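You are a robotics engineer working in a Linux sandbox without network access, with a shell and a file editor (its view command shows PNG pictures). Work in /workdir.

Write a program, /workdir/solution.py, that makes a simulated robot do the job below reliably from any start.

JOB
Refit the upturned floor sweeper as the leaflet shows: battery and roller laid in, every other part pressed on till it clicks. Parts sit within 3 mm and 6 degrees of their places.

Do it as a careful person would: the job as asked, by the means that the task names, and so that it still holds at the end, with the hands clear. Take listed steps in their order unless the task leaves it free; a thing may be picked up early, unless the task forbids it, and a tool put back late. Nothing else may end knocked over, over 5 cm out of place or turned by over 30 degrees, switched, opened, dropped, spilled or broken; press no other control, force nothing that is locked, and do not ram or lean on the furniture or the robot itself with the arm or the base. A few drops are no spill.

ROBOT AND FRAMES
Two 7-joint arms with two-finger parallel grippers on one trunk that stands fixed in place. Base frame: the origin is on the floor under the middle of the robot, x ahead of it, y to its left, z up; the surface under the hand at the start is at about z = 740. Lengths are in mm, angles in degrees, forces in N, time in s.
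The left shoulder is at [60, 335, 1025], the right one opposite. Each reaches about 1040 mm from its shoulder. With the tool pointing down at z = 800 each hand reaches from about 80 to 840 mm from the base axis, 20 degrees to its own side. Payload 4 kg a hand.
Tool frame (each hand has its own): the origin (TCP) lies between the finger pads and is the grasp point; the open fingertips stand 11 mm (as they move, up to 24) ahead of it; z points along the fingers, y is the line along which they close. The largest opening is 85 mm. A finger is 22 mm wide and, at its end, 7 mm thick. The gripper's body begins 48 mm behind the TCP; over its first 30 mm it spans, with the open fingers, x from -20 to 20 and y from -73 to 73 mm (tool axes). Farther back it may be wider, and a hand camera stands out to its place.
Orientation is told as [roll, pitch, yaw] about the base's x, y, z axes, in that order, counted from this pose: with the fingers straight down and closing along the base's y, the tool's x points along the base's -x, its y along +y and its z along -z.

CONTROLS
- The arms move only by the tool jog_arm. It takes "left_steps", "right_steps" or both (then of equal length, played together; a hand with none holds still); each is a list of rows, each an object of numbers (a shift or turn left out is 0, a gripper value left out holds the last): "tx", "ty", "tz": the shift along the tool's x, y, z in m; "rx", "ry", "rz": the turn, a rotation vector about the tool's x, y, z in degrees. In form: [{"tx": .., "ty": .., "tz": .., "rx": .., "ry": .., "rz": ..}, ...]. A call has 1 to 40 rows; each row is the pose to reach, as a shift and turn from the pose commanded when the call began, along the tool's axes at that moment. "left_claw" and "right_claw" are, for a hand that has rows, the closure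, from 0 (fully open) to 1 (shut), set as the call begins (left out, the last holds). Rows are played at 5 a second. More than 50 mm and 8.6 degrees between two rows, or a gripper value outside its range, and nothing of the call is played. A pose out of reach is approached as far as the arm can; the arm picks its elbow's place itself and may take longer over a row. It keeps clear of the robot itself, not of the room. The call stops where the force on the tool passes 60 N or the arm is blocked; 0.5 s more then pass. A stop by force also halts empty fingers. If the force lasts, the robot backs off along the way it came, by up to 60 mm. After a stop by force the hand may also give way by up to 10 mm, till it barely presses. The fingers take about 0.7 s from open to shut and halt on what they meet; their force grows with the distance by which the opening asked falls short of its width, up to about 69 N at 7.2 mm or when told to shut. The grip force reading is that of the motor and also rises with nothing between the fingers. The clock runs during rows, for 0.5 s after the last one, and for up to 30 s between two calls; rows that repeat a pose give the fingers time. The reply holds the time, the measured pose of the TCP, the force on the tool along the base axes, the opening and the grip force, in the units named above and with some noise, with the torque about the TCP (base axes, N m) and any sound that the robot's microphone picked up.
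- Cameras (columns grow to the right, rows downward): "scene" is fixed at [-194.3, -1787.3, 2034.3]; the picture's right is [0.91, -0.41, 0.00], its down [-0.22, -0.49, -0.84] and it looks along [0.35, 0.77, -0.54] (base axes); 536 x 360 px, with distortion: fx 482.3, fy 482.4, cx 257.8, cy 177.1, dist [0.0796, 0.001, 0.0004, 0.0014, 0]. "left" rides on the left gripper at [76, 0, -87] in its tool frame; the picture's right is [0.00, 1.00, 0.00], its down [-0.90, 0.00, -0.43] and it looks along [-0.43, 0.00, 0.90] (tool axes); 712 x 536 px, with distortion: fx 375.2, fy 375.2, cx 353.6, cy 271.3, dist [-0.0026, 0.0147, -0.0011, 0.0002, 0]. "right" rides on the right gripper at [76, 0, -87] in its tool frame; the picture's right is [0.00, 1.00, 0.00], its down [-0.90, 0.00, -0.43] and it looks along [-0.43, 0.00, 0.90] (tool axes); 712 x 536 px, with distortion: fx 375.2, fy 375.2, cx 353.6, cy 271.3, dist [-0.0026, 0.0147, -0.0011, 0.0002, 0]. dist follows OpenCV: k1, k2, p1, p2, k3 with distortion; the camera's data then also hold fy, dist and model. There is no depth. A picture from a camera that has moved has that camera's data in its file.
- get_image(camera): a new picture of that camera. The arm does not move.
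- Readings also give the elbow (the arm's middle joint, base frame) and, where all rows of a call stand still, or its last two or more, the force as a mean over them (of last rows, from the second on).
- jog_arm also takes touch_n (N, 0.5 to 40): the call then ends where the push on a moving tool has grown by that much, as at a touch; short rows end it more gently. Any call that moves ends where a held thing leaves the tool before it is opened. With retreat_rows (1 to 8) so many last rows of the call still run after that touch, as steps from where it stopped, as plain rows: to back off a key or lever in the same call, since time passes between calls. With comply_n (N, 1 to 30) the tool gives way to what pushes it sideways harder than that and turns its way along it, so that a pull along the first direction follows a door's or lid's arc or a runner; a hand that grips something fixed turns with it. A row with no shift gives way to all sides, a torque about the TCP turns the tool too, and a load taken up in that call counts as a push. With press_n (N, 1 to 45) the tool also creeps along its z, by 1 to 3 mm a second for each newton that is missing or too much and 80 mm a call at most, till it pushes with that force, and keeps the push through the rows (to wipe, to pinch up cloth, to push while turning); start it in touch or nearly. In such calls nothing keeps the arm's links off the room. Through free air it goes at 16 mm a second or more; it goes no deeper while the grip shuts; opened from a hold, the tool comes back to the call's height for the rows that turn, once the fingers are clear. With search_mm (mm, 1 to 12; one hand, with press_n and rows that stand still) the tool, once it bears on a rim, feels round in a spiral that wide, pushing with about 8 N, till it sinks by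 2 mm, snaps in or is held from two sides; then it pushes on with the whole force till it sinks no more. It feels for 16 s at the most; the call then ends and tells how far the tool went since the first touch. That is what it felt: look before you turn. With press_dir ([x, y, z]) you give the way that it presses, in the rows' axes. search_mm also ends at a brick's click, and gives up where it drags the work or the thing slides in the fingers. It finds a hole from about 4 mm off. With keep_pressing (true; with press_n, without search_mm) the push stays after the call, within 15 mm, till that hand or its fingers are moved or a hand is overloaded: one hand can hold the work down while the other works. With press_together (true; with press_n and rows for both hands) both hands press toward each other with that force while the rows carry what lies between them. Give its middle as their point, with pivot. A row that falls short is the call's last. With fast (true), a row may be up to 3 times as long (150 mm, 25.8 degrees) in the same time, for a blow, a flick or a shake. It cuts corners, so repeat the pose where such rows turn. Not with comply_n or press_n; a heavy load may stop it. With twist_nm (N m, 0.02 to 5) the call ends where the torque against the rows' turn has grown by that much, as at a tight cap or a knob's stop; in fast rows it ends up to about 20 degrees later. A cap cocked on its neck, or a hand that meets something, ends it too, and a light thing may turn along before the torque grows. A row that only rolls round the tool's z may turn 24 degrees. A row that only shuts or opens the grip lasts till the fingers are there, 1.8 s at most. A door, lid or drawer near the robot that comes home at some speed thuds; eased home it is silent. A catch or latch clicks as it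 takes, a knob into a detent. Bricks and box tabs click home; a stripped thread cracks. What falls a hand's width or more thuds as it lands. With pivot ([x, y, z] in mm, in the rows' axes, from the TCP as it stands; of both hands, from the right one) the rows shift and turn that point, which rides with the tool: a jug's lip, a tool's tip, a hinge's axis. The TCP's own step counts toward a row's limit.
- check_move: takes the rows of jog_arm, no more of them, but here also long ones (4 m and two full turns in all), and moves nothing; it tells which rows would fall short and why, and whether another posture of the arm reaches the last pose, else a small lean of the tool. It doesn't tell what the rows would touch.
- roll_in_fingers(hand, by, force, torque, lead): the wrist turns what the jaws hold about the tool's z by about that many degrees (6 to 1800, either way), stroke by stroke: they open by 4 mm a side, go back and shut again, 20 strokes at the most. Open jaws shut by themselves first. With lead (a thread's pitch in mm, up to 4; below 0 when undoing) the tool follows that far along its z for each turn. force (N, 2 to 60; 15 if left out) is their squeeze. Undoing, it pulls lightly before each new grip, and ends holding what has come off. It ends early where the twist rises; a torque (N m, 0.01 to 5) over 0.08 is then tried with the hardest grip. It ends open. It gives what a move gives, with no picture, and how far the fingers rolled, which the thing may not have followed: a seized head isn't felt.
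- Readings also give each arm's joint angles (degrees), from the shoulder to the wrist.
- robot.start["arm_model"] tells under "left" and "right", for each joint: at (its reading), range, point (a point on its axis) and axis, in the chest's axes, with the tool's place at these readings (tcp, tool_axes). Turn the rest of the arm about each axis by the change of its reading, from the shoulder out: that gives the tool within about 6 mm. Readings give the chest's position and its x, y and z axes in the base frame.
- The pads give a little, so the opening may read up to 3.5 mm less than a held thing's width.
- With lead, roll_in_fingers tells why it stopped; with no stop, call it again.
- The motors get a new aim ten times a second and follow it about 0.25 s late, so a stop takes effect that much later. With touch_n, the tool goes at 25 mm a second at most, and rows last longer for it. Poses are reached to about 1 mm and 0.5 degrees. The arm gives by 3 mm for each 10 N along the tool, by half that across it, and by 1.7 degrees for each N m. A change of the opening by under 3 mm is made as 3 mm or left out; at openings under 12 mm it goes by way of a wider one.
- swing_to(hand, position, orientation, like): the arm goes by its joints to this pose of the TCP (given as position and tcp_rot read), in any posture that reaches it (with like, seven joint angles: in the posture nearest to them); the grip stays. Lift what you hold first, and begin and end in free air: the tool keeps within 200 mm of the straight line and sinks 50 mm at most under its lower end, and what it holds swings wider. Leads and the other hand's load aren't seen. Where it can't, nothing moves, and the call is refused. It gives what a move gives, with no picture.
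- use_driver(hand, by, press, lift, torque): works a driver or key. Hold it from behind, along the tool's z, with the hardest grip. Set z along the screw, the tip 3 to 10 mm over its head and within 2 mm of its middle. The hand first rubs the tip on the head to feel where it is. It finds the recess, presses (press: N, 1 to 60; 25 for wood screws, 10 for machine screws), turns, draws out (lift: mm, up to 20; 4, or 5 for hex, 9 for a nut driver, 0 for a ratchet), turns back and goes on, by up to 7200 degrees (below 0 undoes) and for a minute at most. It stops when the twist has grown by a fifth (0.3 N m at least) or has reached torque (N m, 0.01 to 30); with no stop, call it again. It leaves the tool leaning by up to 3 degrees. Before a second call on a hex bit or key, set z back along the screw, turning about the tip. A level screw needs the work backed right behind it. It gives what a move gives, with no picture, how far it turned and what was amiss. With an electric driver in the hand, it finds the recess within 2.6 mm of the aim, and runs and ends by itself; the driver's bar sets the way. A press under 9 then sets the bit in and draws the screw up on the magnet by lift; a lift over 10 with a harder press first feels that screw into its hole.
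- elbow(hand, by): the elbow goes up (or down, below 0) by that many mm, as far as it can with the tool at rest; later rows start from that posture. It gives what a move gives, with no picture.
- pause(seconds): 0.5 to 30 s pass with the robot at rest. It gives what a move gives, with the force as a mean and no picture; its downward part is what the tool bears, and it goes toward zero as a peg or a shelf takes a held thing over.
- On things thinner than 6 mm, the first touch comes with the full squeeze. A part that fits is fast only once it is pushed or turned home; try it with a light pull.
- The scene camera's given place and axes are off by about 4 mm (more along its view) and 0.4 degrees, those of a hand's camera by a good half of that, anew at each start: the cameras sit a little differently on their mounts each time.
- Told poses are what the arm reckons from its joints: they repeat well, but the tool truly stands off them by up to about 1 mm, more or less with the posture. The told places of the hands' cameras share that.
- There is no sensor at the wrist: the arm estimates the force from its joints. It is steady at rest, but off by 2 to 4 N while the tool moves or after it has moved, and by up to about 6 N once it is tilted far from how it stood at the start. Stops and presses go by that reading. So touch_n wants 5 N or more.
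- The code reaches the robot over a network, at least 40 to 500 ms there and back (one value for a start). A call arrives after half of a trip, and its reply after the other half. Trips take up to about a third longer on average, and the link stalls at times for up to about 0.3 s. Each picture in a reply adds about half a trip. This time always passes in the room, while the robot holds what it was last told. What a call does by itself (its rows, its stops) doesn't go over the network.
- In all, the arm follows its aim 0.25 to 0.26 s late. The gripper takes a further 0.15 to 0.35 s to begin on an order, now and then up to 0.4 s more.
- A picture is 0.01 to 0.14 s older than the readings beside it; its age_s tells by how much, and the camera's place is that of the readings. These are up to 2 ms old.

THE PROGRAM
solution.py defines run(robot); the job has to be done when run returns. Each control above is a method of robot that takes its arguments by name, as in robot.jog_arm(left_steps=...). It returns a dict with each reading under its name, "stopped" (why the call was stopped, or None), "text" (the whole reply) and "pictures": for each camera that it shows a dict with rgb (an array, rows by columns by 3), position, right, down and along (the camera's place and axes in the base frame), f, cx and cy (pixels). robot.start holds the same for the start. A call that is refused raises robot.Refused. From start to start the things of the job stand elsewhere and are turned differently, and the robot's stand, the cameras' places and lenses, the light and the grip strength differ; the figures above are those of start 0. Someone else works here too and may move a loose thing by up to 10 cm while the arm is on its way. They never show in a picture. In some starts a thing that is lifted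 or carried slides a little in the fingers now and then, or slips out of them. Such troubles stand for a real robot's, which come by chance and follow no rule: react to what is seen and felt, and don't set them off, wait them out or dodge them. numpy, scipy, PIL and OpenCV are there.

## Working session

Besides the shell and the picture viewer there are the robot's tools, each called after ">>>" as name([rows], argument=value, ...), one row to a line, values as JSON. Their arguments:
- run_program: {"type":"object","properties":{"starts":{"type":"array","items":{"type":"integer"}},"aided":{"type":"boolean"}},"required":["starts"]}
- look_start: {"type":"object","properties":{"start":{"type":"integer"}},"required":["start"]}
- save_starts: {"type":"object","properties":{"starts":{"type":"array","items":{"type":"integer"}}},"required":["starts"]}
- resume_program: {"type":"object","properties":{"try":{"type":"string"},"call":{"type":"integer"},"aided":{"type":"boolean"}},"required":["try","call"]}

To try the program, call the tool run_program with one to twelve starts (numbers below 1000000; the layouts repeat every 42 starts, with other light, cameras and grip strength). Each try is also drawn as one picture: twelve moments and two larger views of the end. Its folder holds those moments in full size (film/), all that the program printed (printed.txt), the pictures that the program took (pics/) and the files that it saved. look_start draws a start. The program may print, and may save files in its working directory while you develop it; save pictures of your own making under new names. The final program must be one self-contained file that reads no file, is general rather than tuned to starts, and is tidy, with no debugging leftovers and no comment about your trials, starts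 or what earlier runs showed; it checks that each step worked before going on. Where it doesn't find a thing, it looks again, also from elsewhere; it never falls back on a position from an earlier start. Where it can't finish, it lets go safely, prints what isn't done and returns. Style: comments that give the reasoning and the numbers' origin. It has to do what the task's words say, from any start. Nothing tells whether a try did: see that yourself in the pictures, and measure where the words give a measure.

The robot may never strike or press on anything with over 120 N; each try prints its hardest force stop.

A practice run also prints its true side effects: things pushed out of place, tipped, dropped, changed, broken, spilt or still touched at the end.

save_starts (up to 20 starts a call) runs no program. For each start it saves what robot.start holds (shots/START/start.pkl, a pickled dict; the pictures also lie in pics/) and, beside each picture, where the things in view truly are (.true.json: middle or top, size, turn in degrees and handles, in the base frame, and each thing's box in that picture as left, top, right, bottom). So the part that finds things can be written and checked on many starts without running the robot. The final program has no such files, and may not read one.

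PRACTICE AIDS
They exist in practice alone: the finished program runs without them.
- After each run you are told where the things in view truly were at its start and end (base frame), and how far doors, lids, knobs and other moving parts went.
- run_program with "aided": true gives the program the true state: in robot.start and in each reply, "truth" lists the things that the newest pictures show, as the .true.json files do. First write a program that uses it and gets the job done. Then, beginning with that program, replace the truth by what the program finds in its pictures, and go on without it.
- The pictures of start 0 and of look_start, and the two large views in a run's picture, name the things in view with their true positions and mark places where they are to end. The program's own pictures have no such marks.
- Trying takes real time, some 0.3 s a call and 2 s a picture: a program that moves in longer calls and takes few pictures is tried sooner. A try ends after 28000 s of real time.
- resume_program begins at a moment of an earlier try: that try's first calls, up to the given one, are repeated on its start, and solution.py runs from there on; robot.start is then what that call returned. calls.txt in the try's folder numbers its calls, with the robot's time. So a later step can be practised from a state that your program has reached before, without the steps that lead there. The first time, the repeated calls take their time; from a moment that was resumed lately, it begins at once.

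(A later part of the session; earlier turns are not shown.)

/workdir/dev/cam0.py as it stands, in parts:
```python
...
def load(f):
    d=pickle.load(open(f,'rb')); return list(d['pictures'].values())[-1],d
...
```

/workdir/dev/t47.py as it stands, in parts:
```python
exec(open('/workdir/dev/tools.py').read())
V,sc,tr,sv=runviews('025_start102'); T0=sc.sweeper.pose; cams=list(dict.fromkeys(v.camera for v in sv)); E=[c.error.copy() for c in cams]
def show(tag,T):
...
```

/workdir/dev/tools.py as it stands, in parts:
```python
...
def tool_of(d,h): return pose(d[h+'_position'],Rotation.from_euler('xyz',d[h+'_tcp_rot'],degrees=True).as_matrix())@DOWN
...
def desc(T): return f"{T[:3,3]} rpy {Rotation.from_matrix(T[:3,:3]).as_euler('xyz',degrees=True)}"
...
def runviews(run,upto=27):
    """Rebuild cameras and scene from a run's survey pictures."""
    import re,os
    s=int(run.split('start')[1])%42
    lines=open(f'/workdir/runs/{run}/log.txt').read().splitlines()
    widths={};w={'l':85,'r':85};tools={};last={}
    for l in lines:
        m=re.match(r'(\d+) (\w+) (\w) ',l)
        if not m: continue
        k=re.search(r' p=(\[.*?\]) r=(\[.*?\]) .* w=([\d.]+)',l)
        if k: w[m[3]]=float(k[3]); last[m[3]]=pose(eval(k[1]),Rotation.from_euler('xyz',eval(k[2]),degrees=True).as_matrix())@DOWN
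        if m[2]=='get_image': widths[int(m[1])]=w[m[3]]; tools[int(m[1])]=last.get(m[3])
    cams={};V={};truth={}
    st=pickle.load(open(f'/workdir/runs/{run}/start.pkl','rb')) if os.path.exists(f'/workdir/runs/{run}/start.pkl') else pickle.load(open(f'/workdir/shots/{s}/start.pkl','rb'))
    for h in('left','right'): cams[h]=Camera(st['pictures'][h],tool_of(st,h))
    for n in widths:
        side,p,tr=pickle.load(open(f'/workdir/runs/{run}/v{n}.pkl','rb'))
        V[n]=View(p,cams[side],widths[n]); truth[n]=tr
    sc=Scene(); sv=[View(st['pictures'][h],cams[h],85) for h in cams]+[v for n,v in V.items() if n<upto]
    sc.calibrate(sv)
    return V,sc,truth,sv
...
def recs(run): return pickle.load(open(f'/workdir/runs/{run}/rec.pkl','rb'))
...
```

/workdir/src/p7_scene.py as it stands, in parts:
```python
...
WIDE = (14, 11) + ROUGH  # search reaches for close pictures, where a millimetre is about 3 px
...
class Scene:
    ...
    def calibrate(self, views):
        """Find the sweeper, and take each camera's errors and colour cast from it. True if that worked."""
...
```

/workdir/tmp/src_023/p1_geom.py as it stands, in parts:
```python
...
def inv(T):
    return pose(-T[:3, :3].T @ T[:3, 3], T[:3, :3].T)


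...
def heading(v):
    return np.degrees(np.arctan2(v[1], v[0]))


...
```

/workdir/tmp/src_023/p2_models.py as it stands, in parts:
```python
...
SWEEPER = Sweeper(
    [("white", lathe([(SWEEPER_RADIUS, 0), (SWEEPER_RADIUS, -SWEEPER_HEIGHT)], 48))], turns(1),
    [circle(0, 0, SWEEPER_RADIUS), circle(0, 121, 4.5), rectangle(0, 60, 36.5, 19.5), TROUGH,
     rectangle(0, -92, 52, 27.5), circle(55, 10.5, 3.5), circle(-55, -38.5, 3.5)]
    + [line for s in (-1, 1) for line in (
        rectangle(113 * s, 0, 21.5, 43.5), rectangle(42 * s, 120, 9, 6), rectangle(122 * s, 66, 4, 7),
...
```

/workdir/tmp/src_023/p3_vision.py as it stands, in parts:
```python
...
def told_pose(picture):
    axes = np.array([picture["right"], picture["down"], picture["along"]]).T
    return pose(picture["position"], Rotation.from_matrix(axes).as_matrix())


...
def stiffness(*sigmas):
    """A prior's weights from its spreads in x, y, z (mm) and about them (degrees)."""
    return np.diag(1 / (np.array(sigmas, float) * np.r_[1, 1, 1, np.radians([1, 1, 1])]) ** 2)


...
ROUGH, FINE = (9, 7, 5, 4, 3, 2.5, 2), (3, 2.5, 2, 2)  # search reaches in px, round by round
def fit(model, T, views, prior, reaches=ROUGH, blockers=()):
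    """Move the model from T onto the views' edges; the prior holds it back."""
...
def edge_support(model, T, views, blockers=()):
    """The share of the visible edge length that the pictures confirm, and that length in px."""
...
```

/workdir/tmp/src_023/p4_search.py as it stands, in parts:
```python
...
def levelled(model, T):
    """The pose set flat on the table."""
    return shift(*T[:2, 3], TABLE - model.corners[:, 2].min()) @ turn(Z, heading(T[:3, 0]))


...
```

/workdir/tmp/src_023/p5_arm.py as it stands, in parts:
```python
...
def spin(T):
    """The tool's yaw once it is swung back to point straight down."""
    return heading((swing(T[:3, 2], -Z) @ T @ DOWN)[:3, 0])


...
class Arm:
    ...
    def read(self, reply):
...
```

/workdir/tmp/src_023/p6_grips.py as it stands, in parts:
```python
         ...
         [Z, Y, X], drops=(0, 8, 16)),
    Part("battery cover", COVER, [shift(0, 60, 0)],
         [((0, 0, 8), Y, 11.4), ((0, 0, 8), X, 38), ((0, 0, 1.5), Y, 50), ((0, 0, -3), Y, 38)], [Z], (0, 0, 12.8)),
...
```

View /workdir/tmp/a.png

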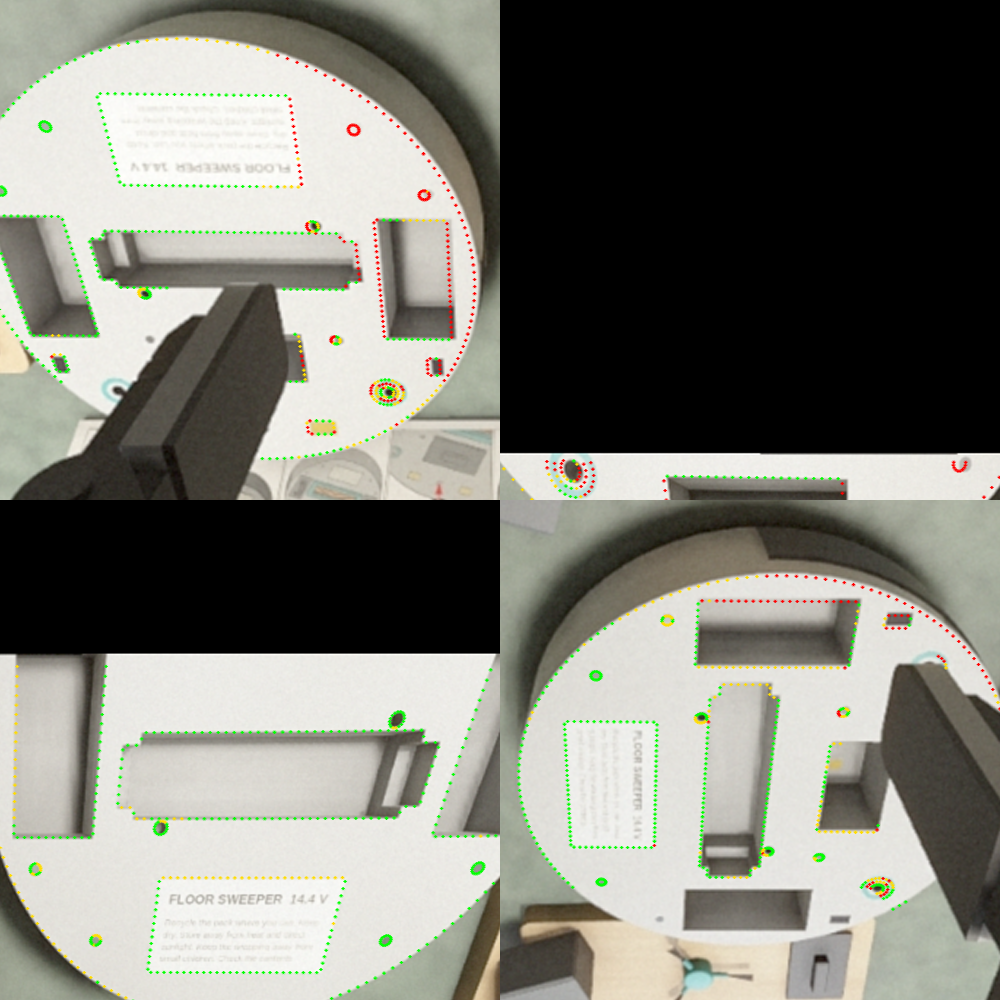

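```bash
cd /workdir && cat > dev/t48.py <<'E'
exec(open('/workdir/dev/tools.py').read())
rows=[]
for f in sorted(glob.glob('/workdir/runs/02[2-5]*/start.pkl')):
    st=pickle.load(open(f,'rb'))
    for h in('left','right'):
        p=st['pictures'][h]; M=inv(tool_of(st,h))@told_pose(p)
        rows.append([*M[:3,3],*Rotation.from_matrix(M[:3,:3]).as_euler('xyz',degrees=True),p['f'],p['cx'],p['cy'],*p['dist'][:2]])
        if 'start102' in f: print(h,np.array(rows[-1]),p['dist'],p.get('fy'),p.get('model'),p['rgb'].shape,p.get('age_s'))
print(np.percentile(rows,[0,10,50,90,100],axis=0))
V,sc,tr,sv=runviews('025_start102'); T0=sc.sweeper.pose
for v in sv:
    T=fit(SWEEPER,T0,[v],stiffness(10,10,10,3,3,5),reaches=WIDE); s=edge_support(SWEEPER,T,[v])
    if s[1]>500: print('LR'[v.camera is not sv[0].camera],v.tool[:3,3].round(),round(spin(v.tool)),desc(T),round(s[0],2))
E
OMP_NUM_THREADS=1 python dev/t48.py
```

```text
left [ 75.85  -0.47 -86.37 -25.46   0.    89.97 375.2  353.6  271.3   -0.     0.01] [-0.    0.01 -0.    0.    0.  ] 375.2 radial (536, 712, 3) 0.038
right [ 75.15  -0.08 -86.43 -25.41   0.01  89.89 375.2  353.6  271.3   -0.     0.01] [-0.    0.01 -0.    0.    0.  ] 375.2 radial (536, 712, 3) 0.029
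[[ 74.8   -0.8  -86.93 -25.64  -0.15  89.81 375.2  353.6  271.3   -0.     0.01]
 [ 75.1   -0.46 -86.73 -25.57  -0.05  89.92 375.2  353.6  271.3   -0.     0.01]
 [ 75.8    0.02 -86.4  -25.49   0.01  89.99 375.2  353.6  271.3   -0.     0.01]
 [ 76.3    0.65 -86.1  -25.42   0.08  90.11 375.2  353.6  271.3   -0.     0.01]
 [ 77.3    0.9  -85.87 -25.39   0.1   90.13 375.2  353.6  271.3   -0.     0.01]]
L [ 451.   89. 1076.] 0 [613.71 -84.34 812.52] rpy [ -0.1   -0.36 -90.27] 0.81
R [ 409. -211. 1083.] 0 [615.31 -87.14 809.79] rpy [ -0.02  -0.1  -90.4 ] 0.82
L [ 610.  300. 1040.] 15 [613.34 -84.81 813.6 ] rpy [  0.19  -0.22 -90.2 ] 0.87
L [ 560.  130. 1039.] 90 [612.87 -86.36 813.74] rpy [ -0.2   -0.4  -90.26] 0.89
L [ 519.   60. 1040.] 180 [615.28 -86.4  811.41] rpy [  0.03   0.37 -90.21] 0.83
L [ 540.  150. 1040.] -90 [615.69 -84.57 811.36] rpy [ -0.45   0.07 -90.27] 0.81
R [ 610. -300. 1040.] -15 [615.25 -87.2  809.99] rpy [ -0.1   -0.11 -90.34] 0.85
R [ 559. -131. 1040.] -90 [615.4  -87.26 809.63] rpy [  0.16  -0.21 -90.37] 0.83
R [ 521.  -60. 1041.] 180 [615.69 -87.19 810.18] rpy [  0.15  -0.19 -90.36] 0.85
R [ 540. -149. 1039.] 90 [615.66 -86.94 809.77] rpy [  0.03  -0.11 -90.38] 0.86
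R [ 540. -331. 1040.] 180 [615.34 -86.96 809.21] rpy [ -0.03   0.02 -90.33] 0.84
```

```bash
cd /workdir && cat > dev/t49.py <<'E'
# joint against per-camera calibration
exec(open('/workdir/dev/tools.py').read())
import re
P=stiffness(30, 30, 0.5, 0.2, 0.2, 10)
for d in sorted(glob.glob('/workdir/runs/02[2-5]*'))[int(sys.argv[1])::2]:
    run=d.split('/')[-1]
    V,sc,tr,sv=runviews(run); T0=sc.sweeper.pose; cams=list(dict.fromkeys(v.camera for v in sv))
    own=[[v for v in sv if v.camera is c] for c in cams]
    def close():
        out=[]
        for kind,n,k in recs(run):
            if kind=='held' and k['name'] in('battery','battery cover') :
                for x in k['views']:
                    v=V[x['n']]; T=fit(SWEEPER,T0,[v],stiffness(10,10,3,0.5,0.5,5),reaches=WIDE+ROUGH); out.append(np.abs(T[:3,3]-Ts[cams.index(v.camera)][:3,3]))
        return np.mean(out,0) if out else None
    Ts=[T0,T0]; a=[round(float(edge_support(SWEEPER,T0,o)[0]),2) for o in own]; c0=close()
    Ts=[levelled(SWEEPER,calibrate(SWEEPER,T0,o,P)) for o in own]
    b=[round(float(edge_support(SWEEPER,T,o)[0]),2) for T,o in zip(Ts,own)]
    print(run[4:],a,b,(Ts[0]-Ts[1])[:2,3].round(1),round(heading(Ts[0][:3,0])-heading(Ts[1][:3,0]),2),c0.round(1),close().round(1),flush=True)
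E
export OMP_NUM_THREADS=1; (python dev/t49.py 0 > tmp/o0.txt 2>&1 &  python dev/t49.py 1 > tmp/o1.txt 2>&1; wait); cat tmp/o0.txt tmp/o1.txt | sed 's/start//; s/, /,/g; s/  */ /g' | cut -c1-120
```

```text
53 [0.82,0.85] [0.86,0.86] [ 0.9 -0.8] -0.12 [0.6 0.6 0.6] [0.3 0.3 0.3]
57 [0.74,0.78] [0.83,0.86] [-1.7 -0.7] -0.11 [0.9 0.6 0.5] [0.3 0.4 0.5]
60 [0.71,0.83] [0.85,0.85] [-0.9 1.6] 0.22 [1.1 0.7 0.7] [0.7 0.4 0.1]
Traceback (most recent call last):
 File "/workdir/dev/t49.py",line 16,in <module>
 Ts=[T0,T0]; a=[round(float(edge_support(SWEEPER,T0,o)[0]),2) for o in own]; c0=close()
 ~~~~~^^
 File "/workdir/dev/t49.py",line 11,in close
 for kind,n,k in recs(run):
 ~~~~^^^^^
 File "<string>",line 54,in recs
FileNotFoundError: [Errno 2] No such file or directory: '/workdir/runs/022_62/rec.pkl'
54 [0.83,0.8] [0.85,0.83] [-0. -0.8] -0.16 [0.7 0.6 0.2] [0.6 0.3 0.3]
58 [0.82,0.85] [0.83,0.86] [-0.5 -0.4] 0.0 [0.2 0.3 0.2] [0.2 0.3 0.2]
61 [0.84,0.86] [0.85,0.86] [ 0.1 -0. ] 0.03 [0.5 0.3 0.3] [0.5 0.2 0.2]
63 [0.86,0.87] [0.86,0.88] [0.2 0.4] 0.06 [0.2 0.3 0.4] [0.3 0.2 0.3]
65 [0.85,0.85] [0.85,0.88] [ 0.3 -0.6] -0.19 [0.2 0.4 0.2] [0.2 0.2 0.3]
67 [0.66,0.83] [0.78,0.86] [ 1.5 -1.3] -0.08 [0.6 0.8 0.3] [0.4 0.2 0.3]
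70 [0.48,0.45] [0.48,0.45] [ 0.3 -0.3] -0.05 [0.2 0.4 0.2] [0.1 0.4 0.3]
84 [0.84,0.85] [0.85,0.86] [ 0.5 -0.7] 0.04 [0.4 0.3 0.5] [0.3 0.1 0.5]
86 [0.78,0.82] [0.81,0.85] [ 0.4 -1. ] -0.2 [0.2 0.5 0.3] [0.4 0.2 0.2]
88 [0.46,0.44] [0.46,0.44] [ 0.3 -0.1] -0.07 [0.4 0.2 0.3] [0.4 0.2 0.2]
90 [0.77,0.82] [0.84,0.88] [-0.7 1.1] 0.0 [0.6 0.5 0.2] [0.2 0.3 0.2]
92 [0.8,0.84] [0.8,0.84] [0.2 0.2] -0.06 [0.2 0.4 0.3] [0.4 0.4 0.3]
94 [0.82,0.87] [0.83,0.89] [0.4 0.6] 0.04 [0.2 0.4 0.6] [0.2 0.3 0.4]
96 [0.78,0.81] [0.8,0.83] [0.6 0.7] -0.02 [0.3 0.4 0.7] [0.3 0.3 0.5]
98 [0.82,0.87] [0.82,0.87] [-0.1 -0.3] -0.01 [0.3 0.4 0.3] [0.2 0.2 0.2]
101 [0.8,0.86] [0.83,0.87] [-1. 0.3] 0.05 [0.4 0.3 0.2] [0.2 0.3 0.2]
103 [0.81,0.86] [0.84,0.87] [0.7 0.5] -0.0 [0.5 0.3 0.3] [0.2 0.1 0.2]
105 [0.67,0.83] [0.74,0.84] [0.4 1.1] 0.23 [0.5 0.7 0.4] [0.4 0.3 0.5]
107 [0.84,0.86] [0.84,0.87] [-0.1 -0.3] -0.11 [0.1 0.4 0.4] [0.1 0.3 0.4]
109 [0.46,0.44] [0.47,0.45] [-0.4 0.6] 0.01 [0.3 0.3 0.2] [0.4 0.3 0.1]
99 [0.8,0.86] [0.82,0.88] [-0.6 -0.7] -0.07 [0.3 0.4 0.3] [0.2 0.3 0.3]
```

```bash
cd /workdir && wc -l src/*.py && cat dev/build.sh && cat src/p3_vision.py
```

```text
   22 src/p0_head.py
  182 src/p1_geom.py
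  123 src/p2_models.py
  251 src/p3_vision.py
  296 src/p4_search.py
  155 src/p5_arm.py
  191 src/p6_grips.py
  164 src/p7_scene.py
  485 src/p8_job.py
 1869 total
#!/bin/bash
# dev build: with logging; "final": without
cd /workdir
if [ "$1" = final ]; then cat src/p*.py | grep -v '# DEV$' > solution.py; else cat src/p*.py dev/log.py $1 > solution.py; fi
python -m pyflakes solution.py 2>/dev/null; python -c "compile(open('solution.py').read(),'s','exec')"; wc -l solution.py


# ----------------------------------------------------------------------------
# Pictures, and fitting a model's edges to them.
# ----------------------------------------------------------------------------
# Shades of each colour, measured on the things under varied light and glare: the means, then
# the spreads, of log(red / green), log(blue / green) and log(brightness / white).
SHADES = {
    "blue": [(-0.14, 0.17, -0.22, 0.08, 0.06, 0.20), (-0.46, 0.34, -0.50, 0.10, 0.05, 0.25)],
    "teal": [(-0.46, -0.01, -0.30, 0.15, 0.03, 0.20), (-0.42, -0.07, -0.65, 0.15, 0.06, 0.30)],
    "orange": [(0.40, -0.67, -0.40, 0.05, 0.11, 0.14), (0.51, -0.87, -0.70, 0.06, 0.10, 0.25)],
    "grey": [(0.00, 0.00, -0.70, 0.025, 0.025, 0.32), (0.07, -0.09, -1.30, 0.06, 0.07, 0.40)],
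    "white": [(0.00, 0.00, 0.00, 0.025, 0.025, 0.10), (0.01, -0.01, -0.15, 0.03, 0.03, 0.14)],
    "wood": [(0.11, -0.19, -0.11, 0.025, 0.04, 0.12), (0.16, -0.30, -0.45, 0.035, 0.06, 0.30)],
    "mat": [(-0.08, -0.10, -0.52, 0.025, 0.028, 0.16), (-0.08, -0.14, -1.00, 0.05, 0.05, 0.45)],
}
COLOURS = list(SHADES)


def colour_chances(rgb, white):
    """For each pixel, the chance of each of COLOURS."""
    rgb = rgb / white + 0.02
    features = np.log([rgb[..., 0] / rgb[..., 1], rgb[..., 2] / rgb[..., 1], rgb.mean(-1)])
    likely = [sum((1 + sum(((f - m) / s) ** 2 for f, m, s in zip(features, shade[:3], shade[3:])) / 6) ** -4.5
                  / float(np.prod(shade[3:])) for shade in shades) for shades in SHADES.values()]  # Student's t
    return np.stack(likely, -1) / (sum(likely) + 0.1)[..., None]


def slopes_of(rgb):
    """Slopes of brightness and two colour differences, and the brightness to judge them by."""
    mix = np.float32([[0.33, 0.34, 0.33], [1.1, -1.1, 0], [0.45, 0.45, -0.9]])
    image = cv2.transform(cv2.GaussianBlur(rgb, (0, 0), 0.8), mix)
    return (np.dstack([cv2.Sobel(image, cv2.CV_32F, *d, scale=0.125) for d in ((1, 0), (0, 1))]),
            cv2.GaussianBlur(image[..., 0], (0, 0), 2.0).clip(0, 0.9) + 0.1)


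def packed(image, kind):
    """An image of values up to 1 as whole numbers, which take less memory."""
    return (image * np.iinfo(kind).max).round().astype(kind)


def sample(image, pixels):
    """The values of a packed image at the pixels."""
    grid = pixels.reshape(len(pixels), -1, 2).astype(np.float32)
    values = cv2.remap(image, grid, None, cv2.INTER_LINEAR, borderMode=cv2.BORDER_REPLICATE)
    return values.reshape(pixels.shape[:-1] + image.shape[2:]) / np.float32(np.iinfo(image.dtype).max)


def told_pose(picture):
    axes = np.array([picture["right"], picture["down"], picture["along"]]).T
    return pose(picture["position"], Rotation.from_matrix(axes).as_matrix())


class Camera:
    """What is learnt about one hand camera: its place on the hand and its colour cast."""

    def __init__(self, picture, tool):
        # Its told place and the tool's reading differ steadily by about 1 mm. The hand is
        # steered by the reading, so pictures are placed by it too, through the stated mount.
        self.bias = shift(*apply(tool, np.array([75.8, 0, -87])) - picture["position"])
        self.mount = inv(tool) @ self.bias @ told_pose(picture)
        self.error = np.eye(4)
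        self.white = np.ones(3, np.float32)

    def balance(self, views, floor=None):
        """Take the sweeper's floor for white: at the given points, or else the brightest broad area."""
        views = [view for view in views if view.camera is self]
        for view in views:
            view.plan = None
        if floor is None:
            pixels, band = np.vstack([view.rgb[::6, ::6].reshape(-1, 3) for view in views]) / np.float32(255), [93, 98]
        else:
            pixels, band = np.vstack([sample(view.rgb, view.pixels(floor))[view.sees(floor)] for view in views]), [50, 85]
        if len(pixels):
            low, high = np.percentile(pixels.min(1), band)
            self.white = np.median(pixels[(pixels.min(1) >= low) & (pixels.min(1) <= high)], axis=0)


class View:
    """One picture, with the pose of the hand that took it and what blocks its sight."""

    def __init__(self, picture, camera, width):
        self.camera, self.told = camera, camera.bias @ told_pose(picture)
        self.tool = self.told @ inv(camera.mount)
        self.focal = np.array([picture["f"], picture.get("fy", picture["f"])])
        self.centre = np.array([picture["cx"], picture["cy"]])
        self.lens = np.array(picture.get("dist", np.zeros(5)), float)
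        self.hands = [(hand_solid(round(width), 1), self.tool)]
        self.rgb = np.ascontiguousarray(picture["rgb"], np.uint8)
        self.size = np.array(self.rgb.shape[1::-1])
        slopes, brightness = slopes_of(self.rgb / np.float32(255))
        self.slopes, self.brightness = packed(slopes, np.int16), packed(brightness, np.uint8)
        # Most of a picture is plain, so the median slope measures the grain.
        self.grain = float(np.median(np.linalg.norm(slopes[::3, ::3, :3], axis=2)))
        self.plan = None  # its features as seen from straight above, once they are needed

    @property
    def frame(self):
        return self.told @ self.camera.error

    def move(self, T):
        """Correct the picture's place."""
        self.told, self.hands[0] = T @ self.told, (self.hands[0][0], T @ self.tool)

    def project(self, points):
        """Pixels of points given in the camera's frame."""
        x, y = (points[:, :2] / np.maximum(points[:, 2:], 1.0)).clip(-1.5, 1.5).T
        k1, k2, p1, p2, k3 = self.lens
        r = x * x + y * y
        bulge = 1 + r * (k1 + r * (k2 + r * k3))
        return np.c_[x * bulge + 2 * p1 * x * y + p2 * (r + 2 * x * x),
                     y * bulge + 2 * p2 * x * y + p1 * (r + 2 * y * y)] * self.focal + self.centre

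    def pixels(self, points):
        return self.project(apply(inv(self.frame), points))

    def sees(self, points, blockers=()):
        """Which points lie in the picture with no finger or other thing before them."""
        pixels, eye = self.pixels(points), self.frame[:3, 3]
        seen = ((pixels > 4) & (pixels < self.size - 5)).all(1) & ((points - eye) @ self.frame[:3, 2] > 20)
        for solid, T, grow in [(*hand, 1.5) for hand in self.hands] + [(*b, 0.5) for b in blockers]:
            back = inv(T)
            seen[seen] = ~solid.hides(apply(back, points[seen]), apply(back, eye), grow)
        return seen


class Outline:
    """The edge samples of a model that one view shows, and where the picture has them."""

    def __init__(self, model, T, view, blockers):
        index = model.seen_edges(apply(inv(T), view.frame[:3, 3]))
        index = index[view.sees(apply(T, model.points[index]), blockers)]
        self.view, self.index = view, index
        self.points, self.steps = model.points[index], model.steps[index]

    def match(self, T, reach):
        """Look across each sample, up to `reach` pixels, for an edge that runs its way."""
        view = self.view
        local = inv(view.frame) @ T
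        middle = view.project(apply(local, self.points))
        along = view.project(apply(local, self.points + self.steps)) - middle
        self.length = np.minimum(np.linalg.norm(along, axis=1), 8.0)
        along = unit(along)
        self.across = along[:, ::-1] * (1, -1)
        stride = 0.5 if reach < 4 else 1.0
        offsets = np.arange(-np.ceil(reach) - stride, np.ceil(reach) + 1.5 * stride, stride)
        line = middle[:, None] + offsets[:, None] * self.across[:, None]
        slopes = sum(sample(view.slopes, line + k * 0.3 * (self.length[:, None] * along)[:, None])
                     for k in (-1, 0, 1)) / 3
        over, lengthwise = (np.linalg.norm(slopes[..., :3] * d[:, None, :1] + slopes[..., 3:] * d[:, None, 1:], axis=2)
                            for d in (self.across, along))
        contrast = (over - lengthwise - 1.2 * view.grain).clip(0)[:, 1:-1] / sample(view.brightness, line)[:, 1:-1]
        peak = (over[:, 1:-1] > over[:, :-2]) & (over[:, 1:-1] >= over[:, 2:])
        strength = peak * contrast / (contrast + 0.012)
        best = (strength * np.exp(-(offsets[1:-1] / reach) ** 2)).argmax(1)
        rows = np.arange(len(best))
        before, at, after = (over[rows, best + k] for k in range(3))
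        self.gap = offsets[best + 1] + stride * (0.5 * (before - after) / (before - 2 * at + after - 1e-9)).clip(-1, 1)
        self.strength = strength[rows, best]
        self.found = middle + self.gap[:, None] * self.across

    def equations(self, T, scale):
        """Residuals, their weights, and their slopes by the model's and the camera's pose."""
        frame = self.view.frame
        world = apply(T, self.points)
        local = apply(inv(frame), world)
        residual = np.einsum("ij,ij->i", self.found - self.view.project(local), self.across)
        slope = np.c_[self.across, -np.einsum("ij,ij->i", self.across, local[:, :2] / local[:, 2:])]
        slope *= self.view.focal[0] / local[:, 2:]
        in_world = slope @ frame[:3, :3].T
        # Neighbouring samples err alike: 25 px of edge count as one measurement good to 0.4 px.
        weight = self.strength ** 2 * self.length / 25 / 0.4 ** 2 / (1 + (residual / scale) ** 2) ** 2
        return (residual, weight, np.c_[in_world, np.cross(world - T[:3, 3], in_world)],
                -np.c_[slope, np.cross(local, slope)])


def outlines(model, T, views, blockers):
    return [o for o in (Outline(model, T, view, blockers) for view in views) if len(o.index) > 3]


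def stiffness(*sigmas):
    """A prior's weights from its spreads in x, y, z (mm) and about them (degrees)."""
    return np.diag(1 / (np.array(sigmas, float) * np.r_[1, 1, 1, np.radians([1, 1, 1])]) ** 2)


FLAT = stiffness(10, 10, 0.1, 0.05, 0.05, 10)  # for a thing that lies flat on the ground
ROUGH, FINE = (9, 7, 5, 4, 3, 2.5, 2), (3, 2.5, 2, 2)  # search reaches in px, round by round


def fit(model, T, views, prior, reaches=ROUGH, blockers=()):
    """Move the model from T onto the views' edges; the prior holds it back."""
    anchor = T
    for count, reach in enumerate(reaches):
        if count % 2 == 0:
            seen = outlines(model, T, views, blockers)
        for outline in seen:
            outline.match(T, reach)
        for _ in range(2):
            H, g = prior.copy(), prior @ offset(T, anchor)
            for outline in seen:
                residual, weight, J, _ = outline.equations(T, 0.6 * reach)
                H += J.T @ (J * weight[:, None])
                g += J.T @ (residual * weight)
            T = nudged(T, np.linalg.solve(H, g))
    return T


def edge_support(model, T, views, blockers=()):
    """The share of the visible edge length that the pictures confirm, and that length in px."""
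    confirmed = total = 0.0
    for outline in outlines(model, T, views, blockers):
        outline.match(T, 2.5)
        confirmed += outline.length @ (outline.strength * np.exp(-0.5 * (outline.gap / 1.1) ** 2))
        total += outline.length.sum()
    return confirmed / (total + 20), total


def colour_support(model, T, views, blockers=()):
    """How well the model's visible surface has its own colours in the pictures, from 0 to 1."""
    chances = [0.0]
    for view in views:
        index = model.seen_patches(apply(inv(T), view.frame[:3, 3]))[::3]
        index = index[view.sees(apply(T, model.patches[index]), blockers)]
        if len(index):
            seen = colour_chances(sample(view.rgb, view.pixels(apply(T, model.patches[index]))), view.camera.white)
            chances += [row[COLOURS.index(colour)] for row, colour in zip(seen, model.patch_colours[index])]
    return np.mean(chances)


def calibrate(model, T, views, prior, blockers=()):
    """Fit a model's pose and the cameras' errors on their mounts together."""
    cameras = list(dict.fromkeys(view.camera for view in views))
    mount = stiffness(2.5, 2.5, 2.5, 0.3, 0.3, 0.3)  # the stated size of these errors
    anchor = T
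    for reach in ROUGH + FINE:
        seen = outlines(model, T, views, blockers)
        for outline in seen:
            outline.match(T, reach)
        for _ in range(2):
            H = block_diag(prior, *[mount] * len(cameras))
            g = H @ np.concatenate([offset(T, anchor)] + [offset(c.error, np.eye(4)) for c in cameras])
            for outline in seen:
                residual, weight, by_model, by_camera = outline.equations(T, 0.6 * reach)
                J = np.hstack([by_model] + [by_camera * (c is outline.view.camera) for c in cameras])
                H += J.T @ (J * weight[:, None])
                g += J.T @ (residual * weight)
            steps = np.linalg.solve(H, g).reshape(-1, 6)
            T = nudged(T, steps[0])
            for camera, step in zip(cameras, steps[1:]):
                camera.error = camera.error @ nudged(np.eye(4), step)
    return T
```

```bash
cd /workdir && cat src/p7_scene.py
```

```text
# ----------------------------------------------------------------------------
# What is known of the things on the table.
# ----------------------------------------------------------------------------
@dataclass(eq=False)
class Thing:
    model: Model
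    part: Part = None                           # for the things that are to be fitted
    pose: np.ndarray = None                     # where it was last known to be
    seat: np.ndarray = None                     # its place in the sweeper's frame, once it is fitted
    presses: int = 0                            # how often it has been pressed in its seat
    clicked: bool = False                       # whether it was heard to snap home
    failed: list = field(default_factory=list)  # grips that did not work on it


WHOLE_TABLE = (260, -750, TABLE - 6), (1100, 750, TABLE + 90)
WIDE = (14, 11) + ROUGH  # search reaches for close pictures, where a millimetre is about 3 px


def chevron(T, views):
    """Which way the V of the roller's blades points: above 0 if, on top, it is toward the roller's +y."""
    total = 0.0
    for view in views:
        points = ROLLER.patches[abs(ROLLER.patches[:, 0]) < 62]
        facing = (unit(points * (0, 1, 1)) * unit(apply(inv(T), view.frame[:3, 3]) - points)).sum(1) > 0.55
        points = points[facing & view.sees(apply(T, points))]
        if len(points):
            along, around = (sum(k * sample(view.rgb, view.pixels(apply(T, points + k * step))).sum(1) for k in (1, -1))
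                             for step in (X, unit(np.cross(points, X))))
            total += np.sign(points[:, 0]) @ (along * around)
    return total


class Scene:
    def __init__(self):
        self.sweeper = Thing(SWEEPER)
        self.parts = [Thing(part.model, part) for part in PARTS for _ in part.seats]
        self.things = [self.sweeper, Thing(BOARD), Thing(BOARD), Thing(LEAFLET)] + self.parts
        self.mat = None

    def solids(self, *without):
        """Everything whose place is known, as (model, pose) pairs."""
        return [(thing.model, thing.pose if thing.seat is None else self.sweeper.pose @ thing.seat)
                for thing in self.things if thing not in without and thing.pose is not None]

    def free_seats(self, part):
        return [seat for seat in part.seats if not any(seat is thing.seat for thing in self.parts)]

    def calibrate(self, views):
        """Find the sweeper, and take each camera's errors and colour cast from it. True if that worked."""
        cameras = {view.camera for view in views}
        for camera in cameras:
            camera.balance(views)
        for _ in range(2):  # calibrated cameras tell its front from its back more surely
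            found = search(SWEEPER, Evidence(views, SWEEPER.colours, *WHOLE_TABLE), [], 0)
            if not found:
                return False
            T = levelled(SWEEPER, calibrate(SWEEPER, found[0][1], views, stiffness(30, 30, 0.5, 0.2, 0.2, 10)))
            for camera in cameras:
                camera.balance(views, apply(T, SWEEPER.patches[SWEEPER.patch_normals[:, 2] > 0.9]))
        self.sweeper.pose, self.mat = T, Evidence(views, ["mat"], *WHOLE_TABLE, [(SWEEPER, T)]).patch()
        return edge_support(SWEEPER, T, closest_views(views, T[:3, 3], []))[0] > 0.6

    def best_fit(self, thing, poses, views, close=False):
        """A thing's best pose near the given ones and their lookalikes, and its rating."""
        model, known = thing.model, self.solids(thing)
        # A thing at rest is seldom much higher or lower than thought, in its middle or at its rim.
        height = 0.05 if thing.clicked else 1.0
        prior = stiffness(5, 5, height, *[80 * height / model.radius] * 2, 5)
        starts = list(poses)
        if thing.part and not thing.clicked:
            starts += [other for T in poses for other in thing.part.lookalikes(T)]
        if close:  # in a close picture, a fit only finds edges within about 4 mm
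            steps = [np.r_[5 * side, 0, 0, 0] for side in (X, -X, Y, -Y)] + [np.r_[0, 0, 0, 0.12 * k * Z] for k in (-2, -1, 1, 2)]
            starts += [nudged(T, step) for T in poses for step in steps]
        fits = [fit(model, T, views, prior, reaches=WIDE if close else ROUGH, blockers=known) for T in starts]
        T = max(fits + poses[:1] * (not close), key=lambda T: merit(model, T, views, known))
        return rating(model, T, views, known), T if thing.part else levelled(model, T)

    def confirmed(self, thing, views):
        """Whether a thing is still in its place, as far as the pictures show that place."""
        model = thing.model
        middle = apply(thing.pose, model.middle * (model is not SWEEPER)) + 5 * Z
        views = [view for view in closest_views(views, middle, self.solids(thing)) if np.linalg.norm(view.frame[:3, 3] - middle) < 420]
        if len(views) < 2:
            return True
        rated, T = self.best_fit(thing, [thing.pose], views)
        if rated > SURE:
            thing.pose = T
        return rated > SURE

    def review(self, views, box, on_sweeper):
        """Search a box for all that is missing or has moved, on top of the sweeper too if so told.

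        Grey parts and doubtful finds come last, when the rest is known and no longer distracts.
        """
        missing = [thing for model in (SWEEPER, BOARD, LEAFLET, GUARD, ROLLER, BRUSH, BATTERY, DRIVE, COVER, CASTOR)
                   for thing in self.things if thing.model is model and thing.seat is None
                   and (thing.pose is None or not self.confirmed(thing, views))]
        for thing in missing:
            if thing.part:
                thing.pose = None
        for least in SURE + 0.12, SURE:
            for thing in list(missing):
                model, loose = thing.model, thing.part is not None
                known = self.solids() if loose else [] if model is SWEEPER else self.solids(*missing, *self.parts)
                masked = [solid for solid in known if solid[0] is not BOARD and not (solid[0] is SWEEPER and on_sweeper)]
                hints = [self.sweeper.pose @ seat for seat in self.free_seats(thing.part)] if loose and on_sweeper else []
                found = search(model, Evidence(views, model.colours, *box, masked), known, 0.15 * loose, hints)
                note("found", thing.part and thing.part.name, *[x for pair in found[:2] for x in pair])  # DEV
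                found = [T for rated, T in found if rated > (least if loose else SURE)]
                if not found:
                    continue
                missing.remove(thing)
                if loose:
                    close = closest_views(views, apply(found[0], model.middle) + 5 * Z, known)
                    T = self.best_fit(thing, found[:1], close)[1]
                    thing.pose = T @ turn(Z, 180 * (model is ROLLER and chevron(T, close) < 0))
                else:  # a sliver of something else can rate well, but explains little
                    thing.pose = max(found, key=lambda T: merit(model, T, views, known))

    def refit(self, thing, views, guesses):
        """Measure a part in close pictures. True if it lies as the first guess has it."""
        before = guesses[0]
        rated, T = self.best_fit(thing, guesses, views, close=True)
        note("refit", thing.part.name, rated, T, apart(before, T))  # DEV
        if rated < SURE - 0.05:
            raise Lost(f"the {thing.part.name} is not where it was")
        thing.pose = nearest_twin(thing.model, T, before)
        return np.all(np.less(apart(before, thing.pose), (12, 12)))

    def refit_sweeper(self, views):
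        """The sweeper's pose as the first picture has it, the arm's own small errors included; None if it has moved.

        The other picture is shifted to agree, so that the two measure a part against the sweeper.
        """
        blockers, poses = self.solids(self.sweeper), []
        for view in list(views):
            T = fit(SWEEPER, self.sweeper.pose, [view], stiffness(10, 10, 1.5, 0.5, 0.5, 5), reaches=WIDE, blockers=blockers)
            support = edge_support(SWEEPER, T, [view], blockers)[0]
            note("sweeper", support, T, apart(self.sweeper.pose, T))  # DEV
            if support > SURE:
                poses.append(T)
                view.move(poses[0] @ inv(T))
                self.sweeper.pose = levelled(SWEEPER, poses[0])
            elif poses:
                views.remove(view)
            else:
                return None
        return poses[0]

    def spots(self, thing):
        """Free places on the mat to set a part down: three on either side, roomy and easy to reach."""
        points, bare = self.mat
        terrain, spots = Terrain(self.solids(thing)), []
        cleared = cv2.distanceTransform(np.uint8(terrain.height == TABLE), cv2.DIST_L2, 3)
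        free = np.minimum(bare, cleared[tuple((points[:, :2] - terrain.CORNER).astype(int).T)]) - thing.model.radius
        for side in (1, -1) * 3:
            worth = free.clip(None, 70) - np.linalg.norm(points[:, :2] - (540, 400 * side), axis=1) / 8
            if (free > 10).any():
                spots.append(points[np.where(free > 10, worth, -np.inf).argmax()])
                free[np.linalg.norm(points - spots[-1], axis=1) < 100] = 0
        return spots
```

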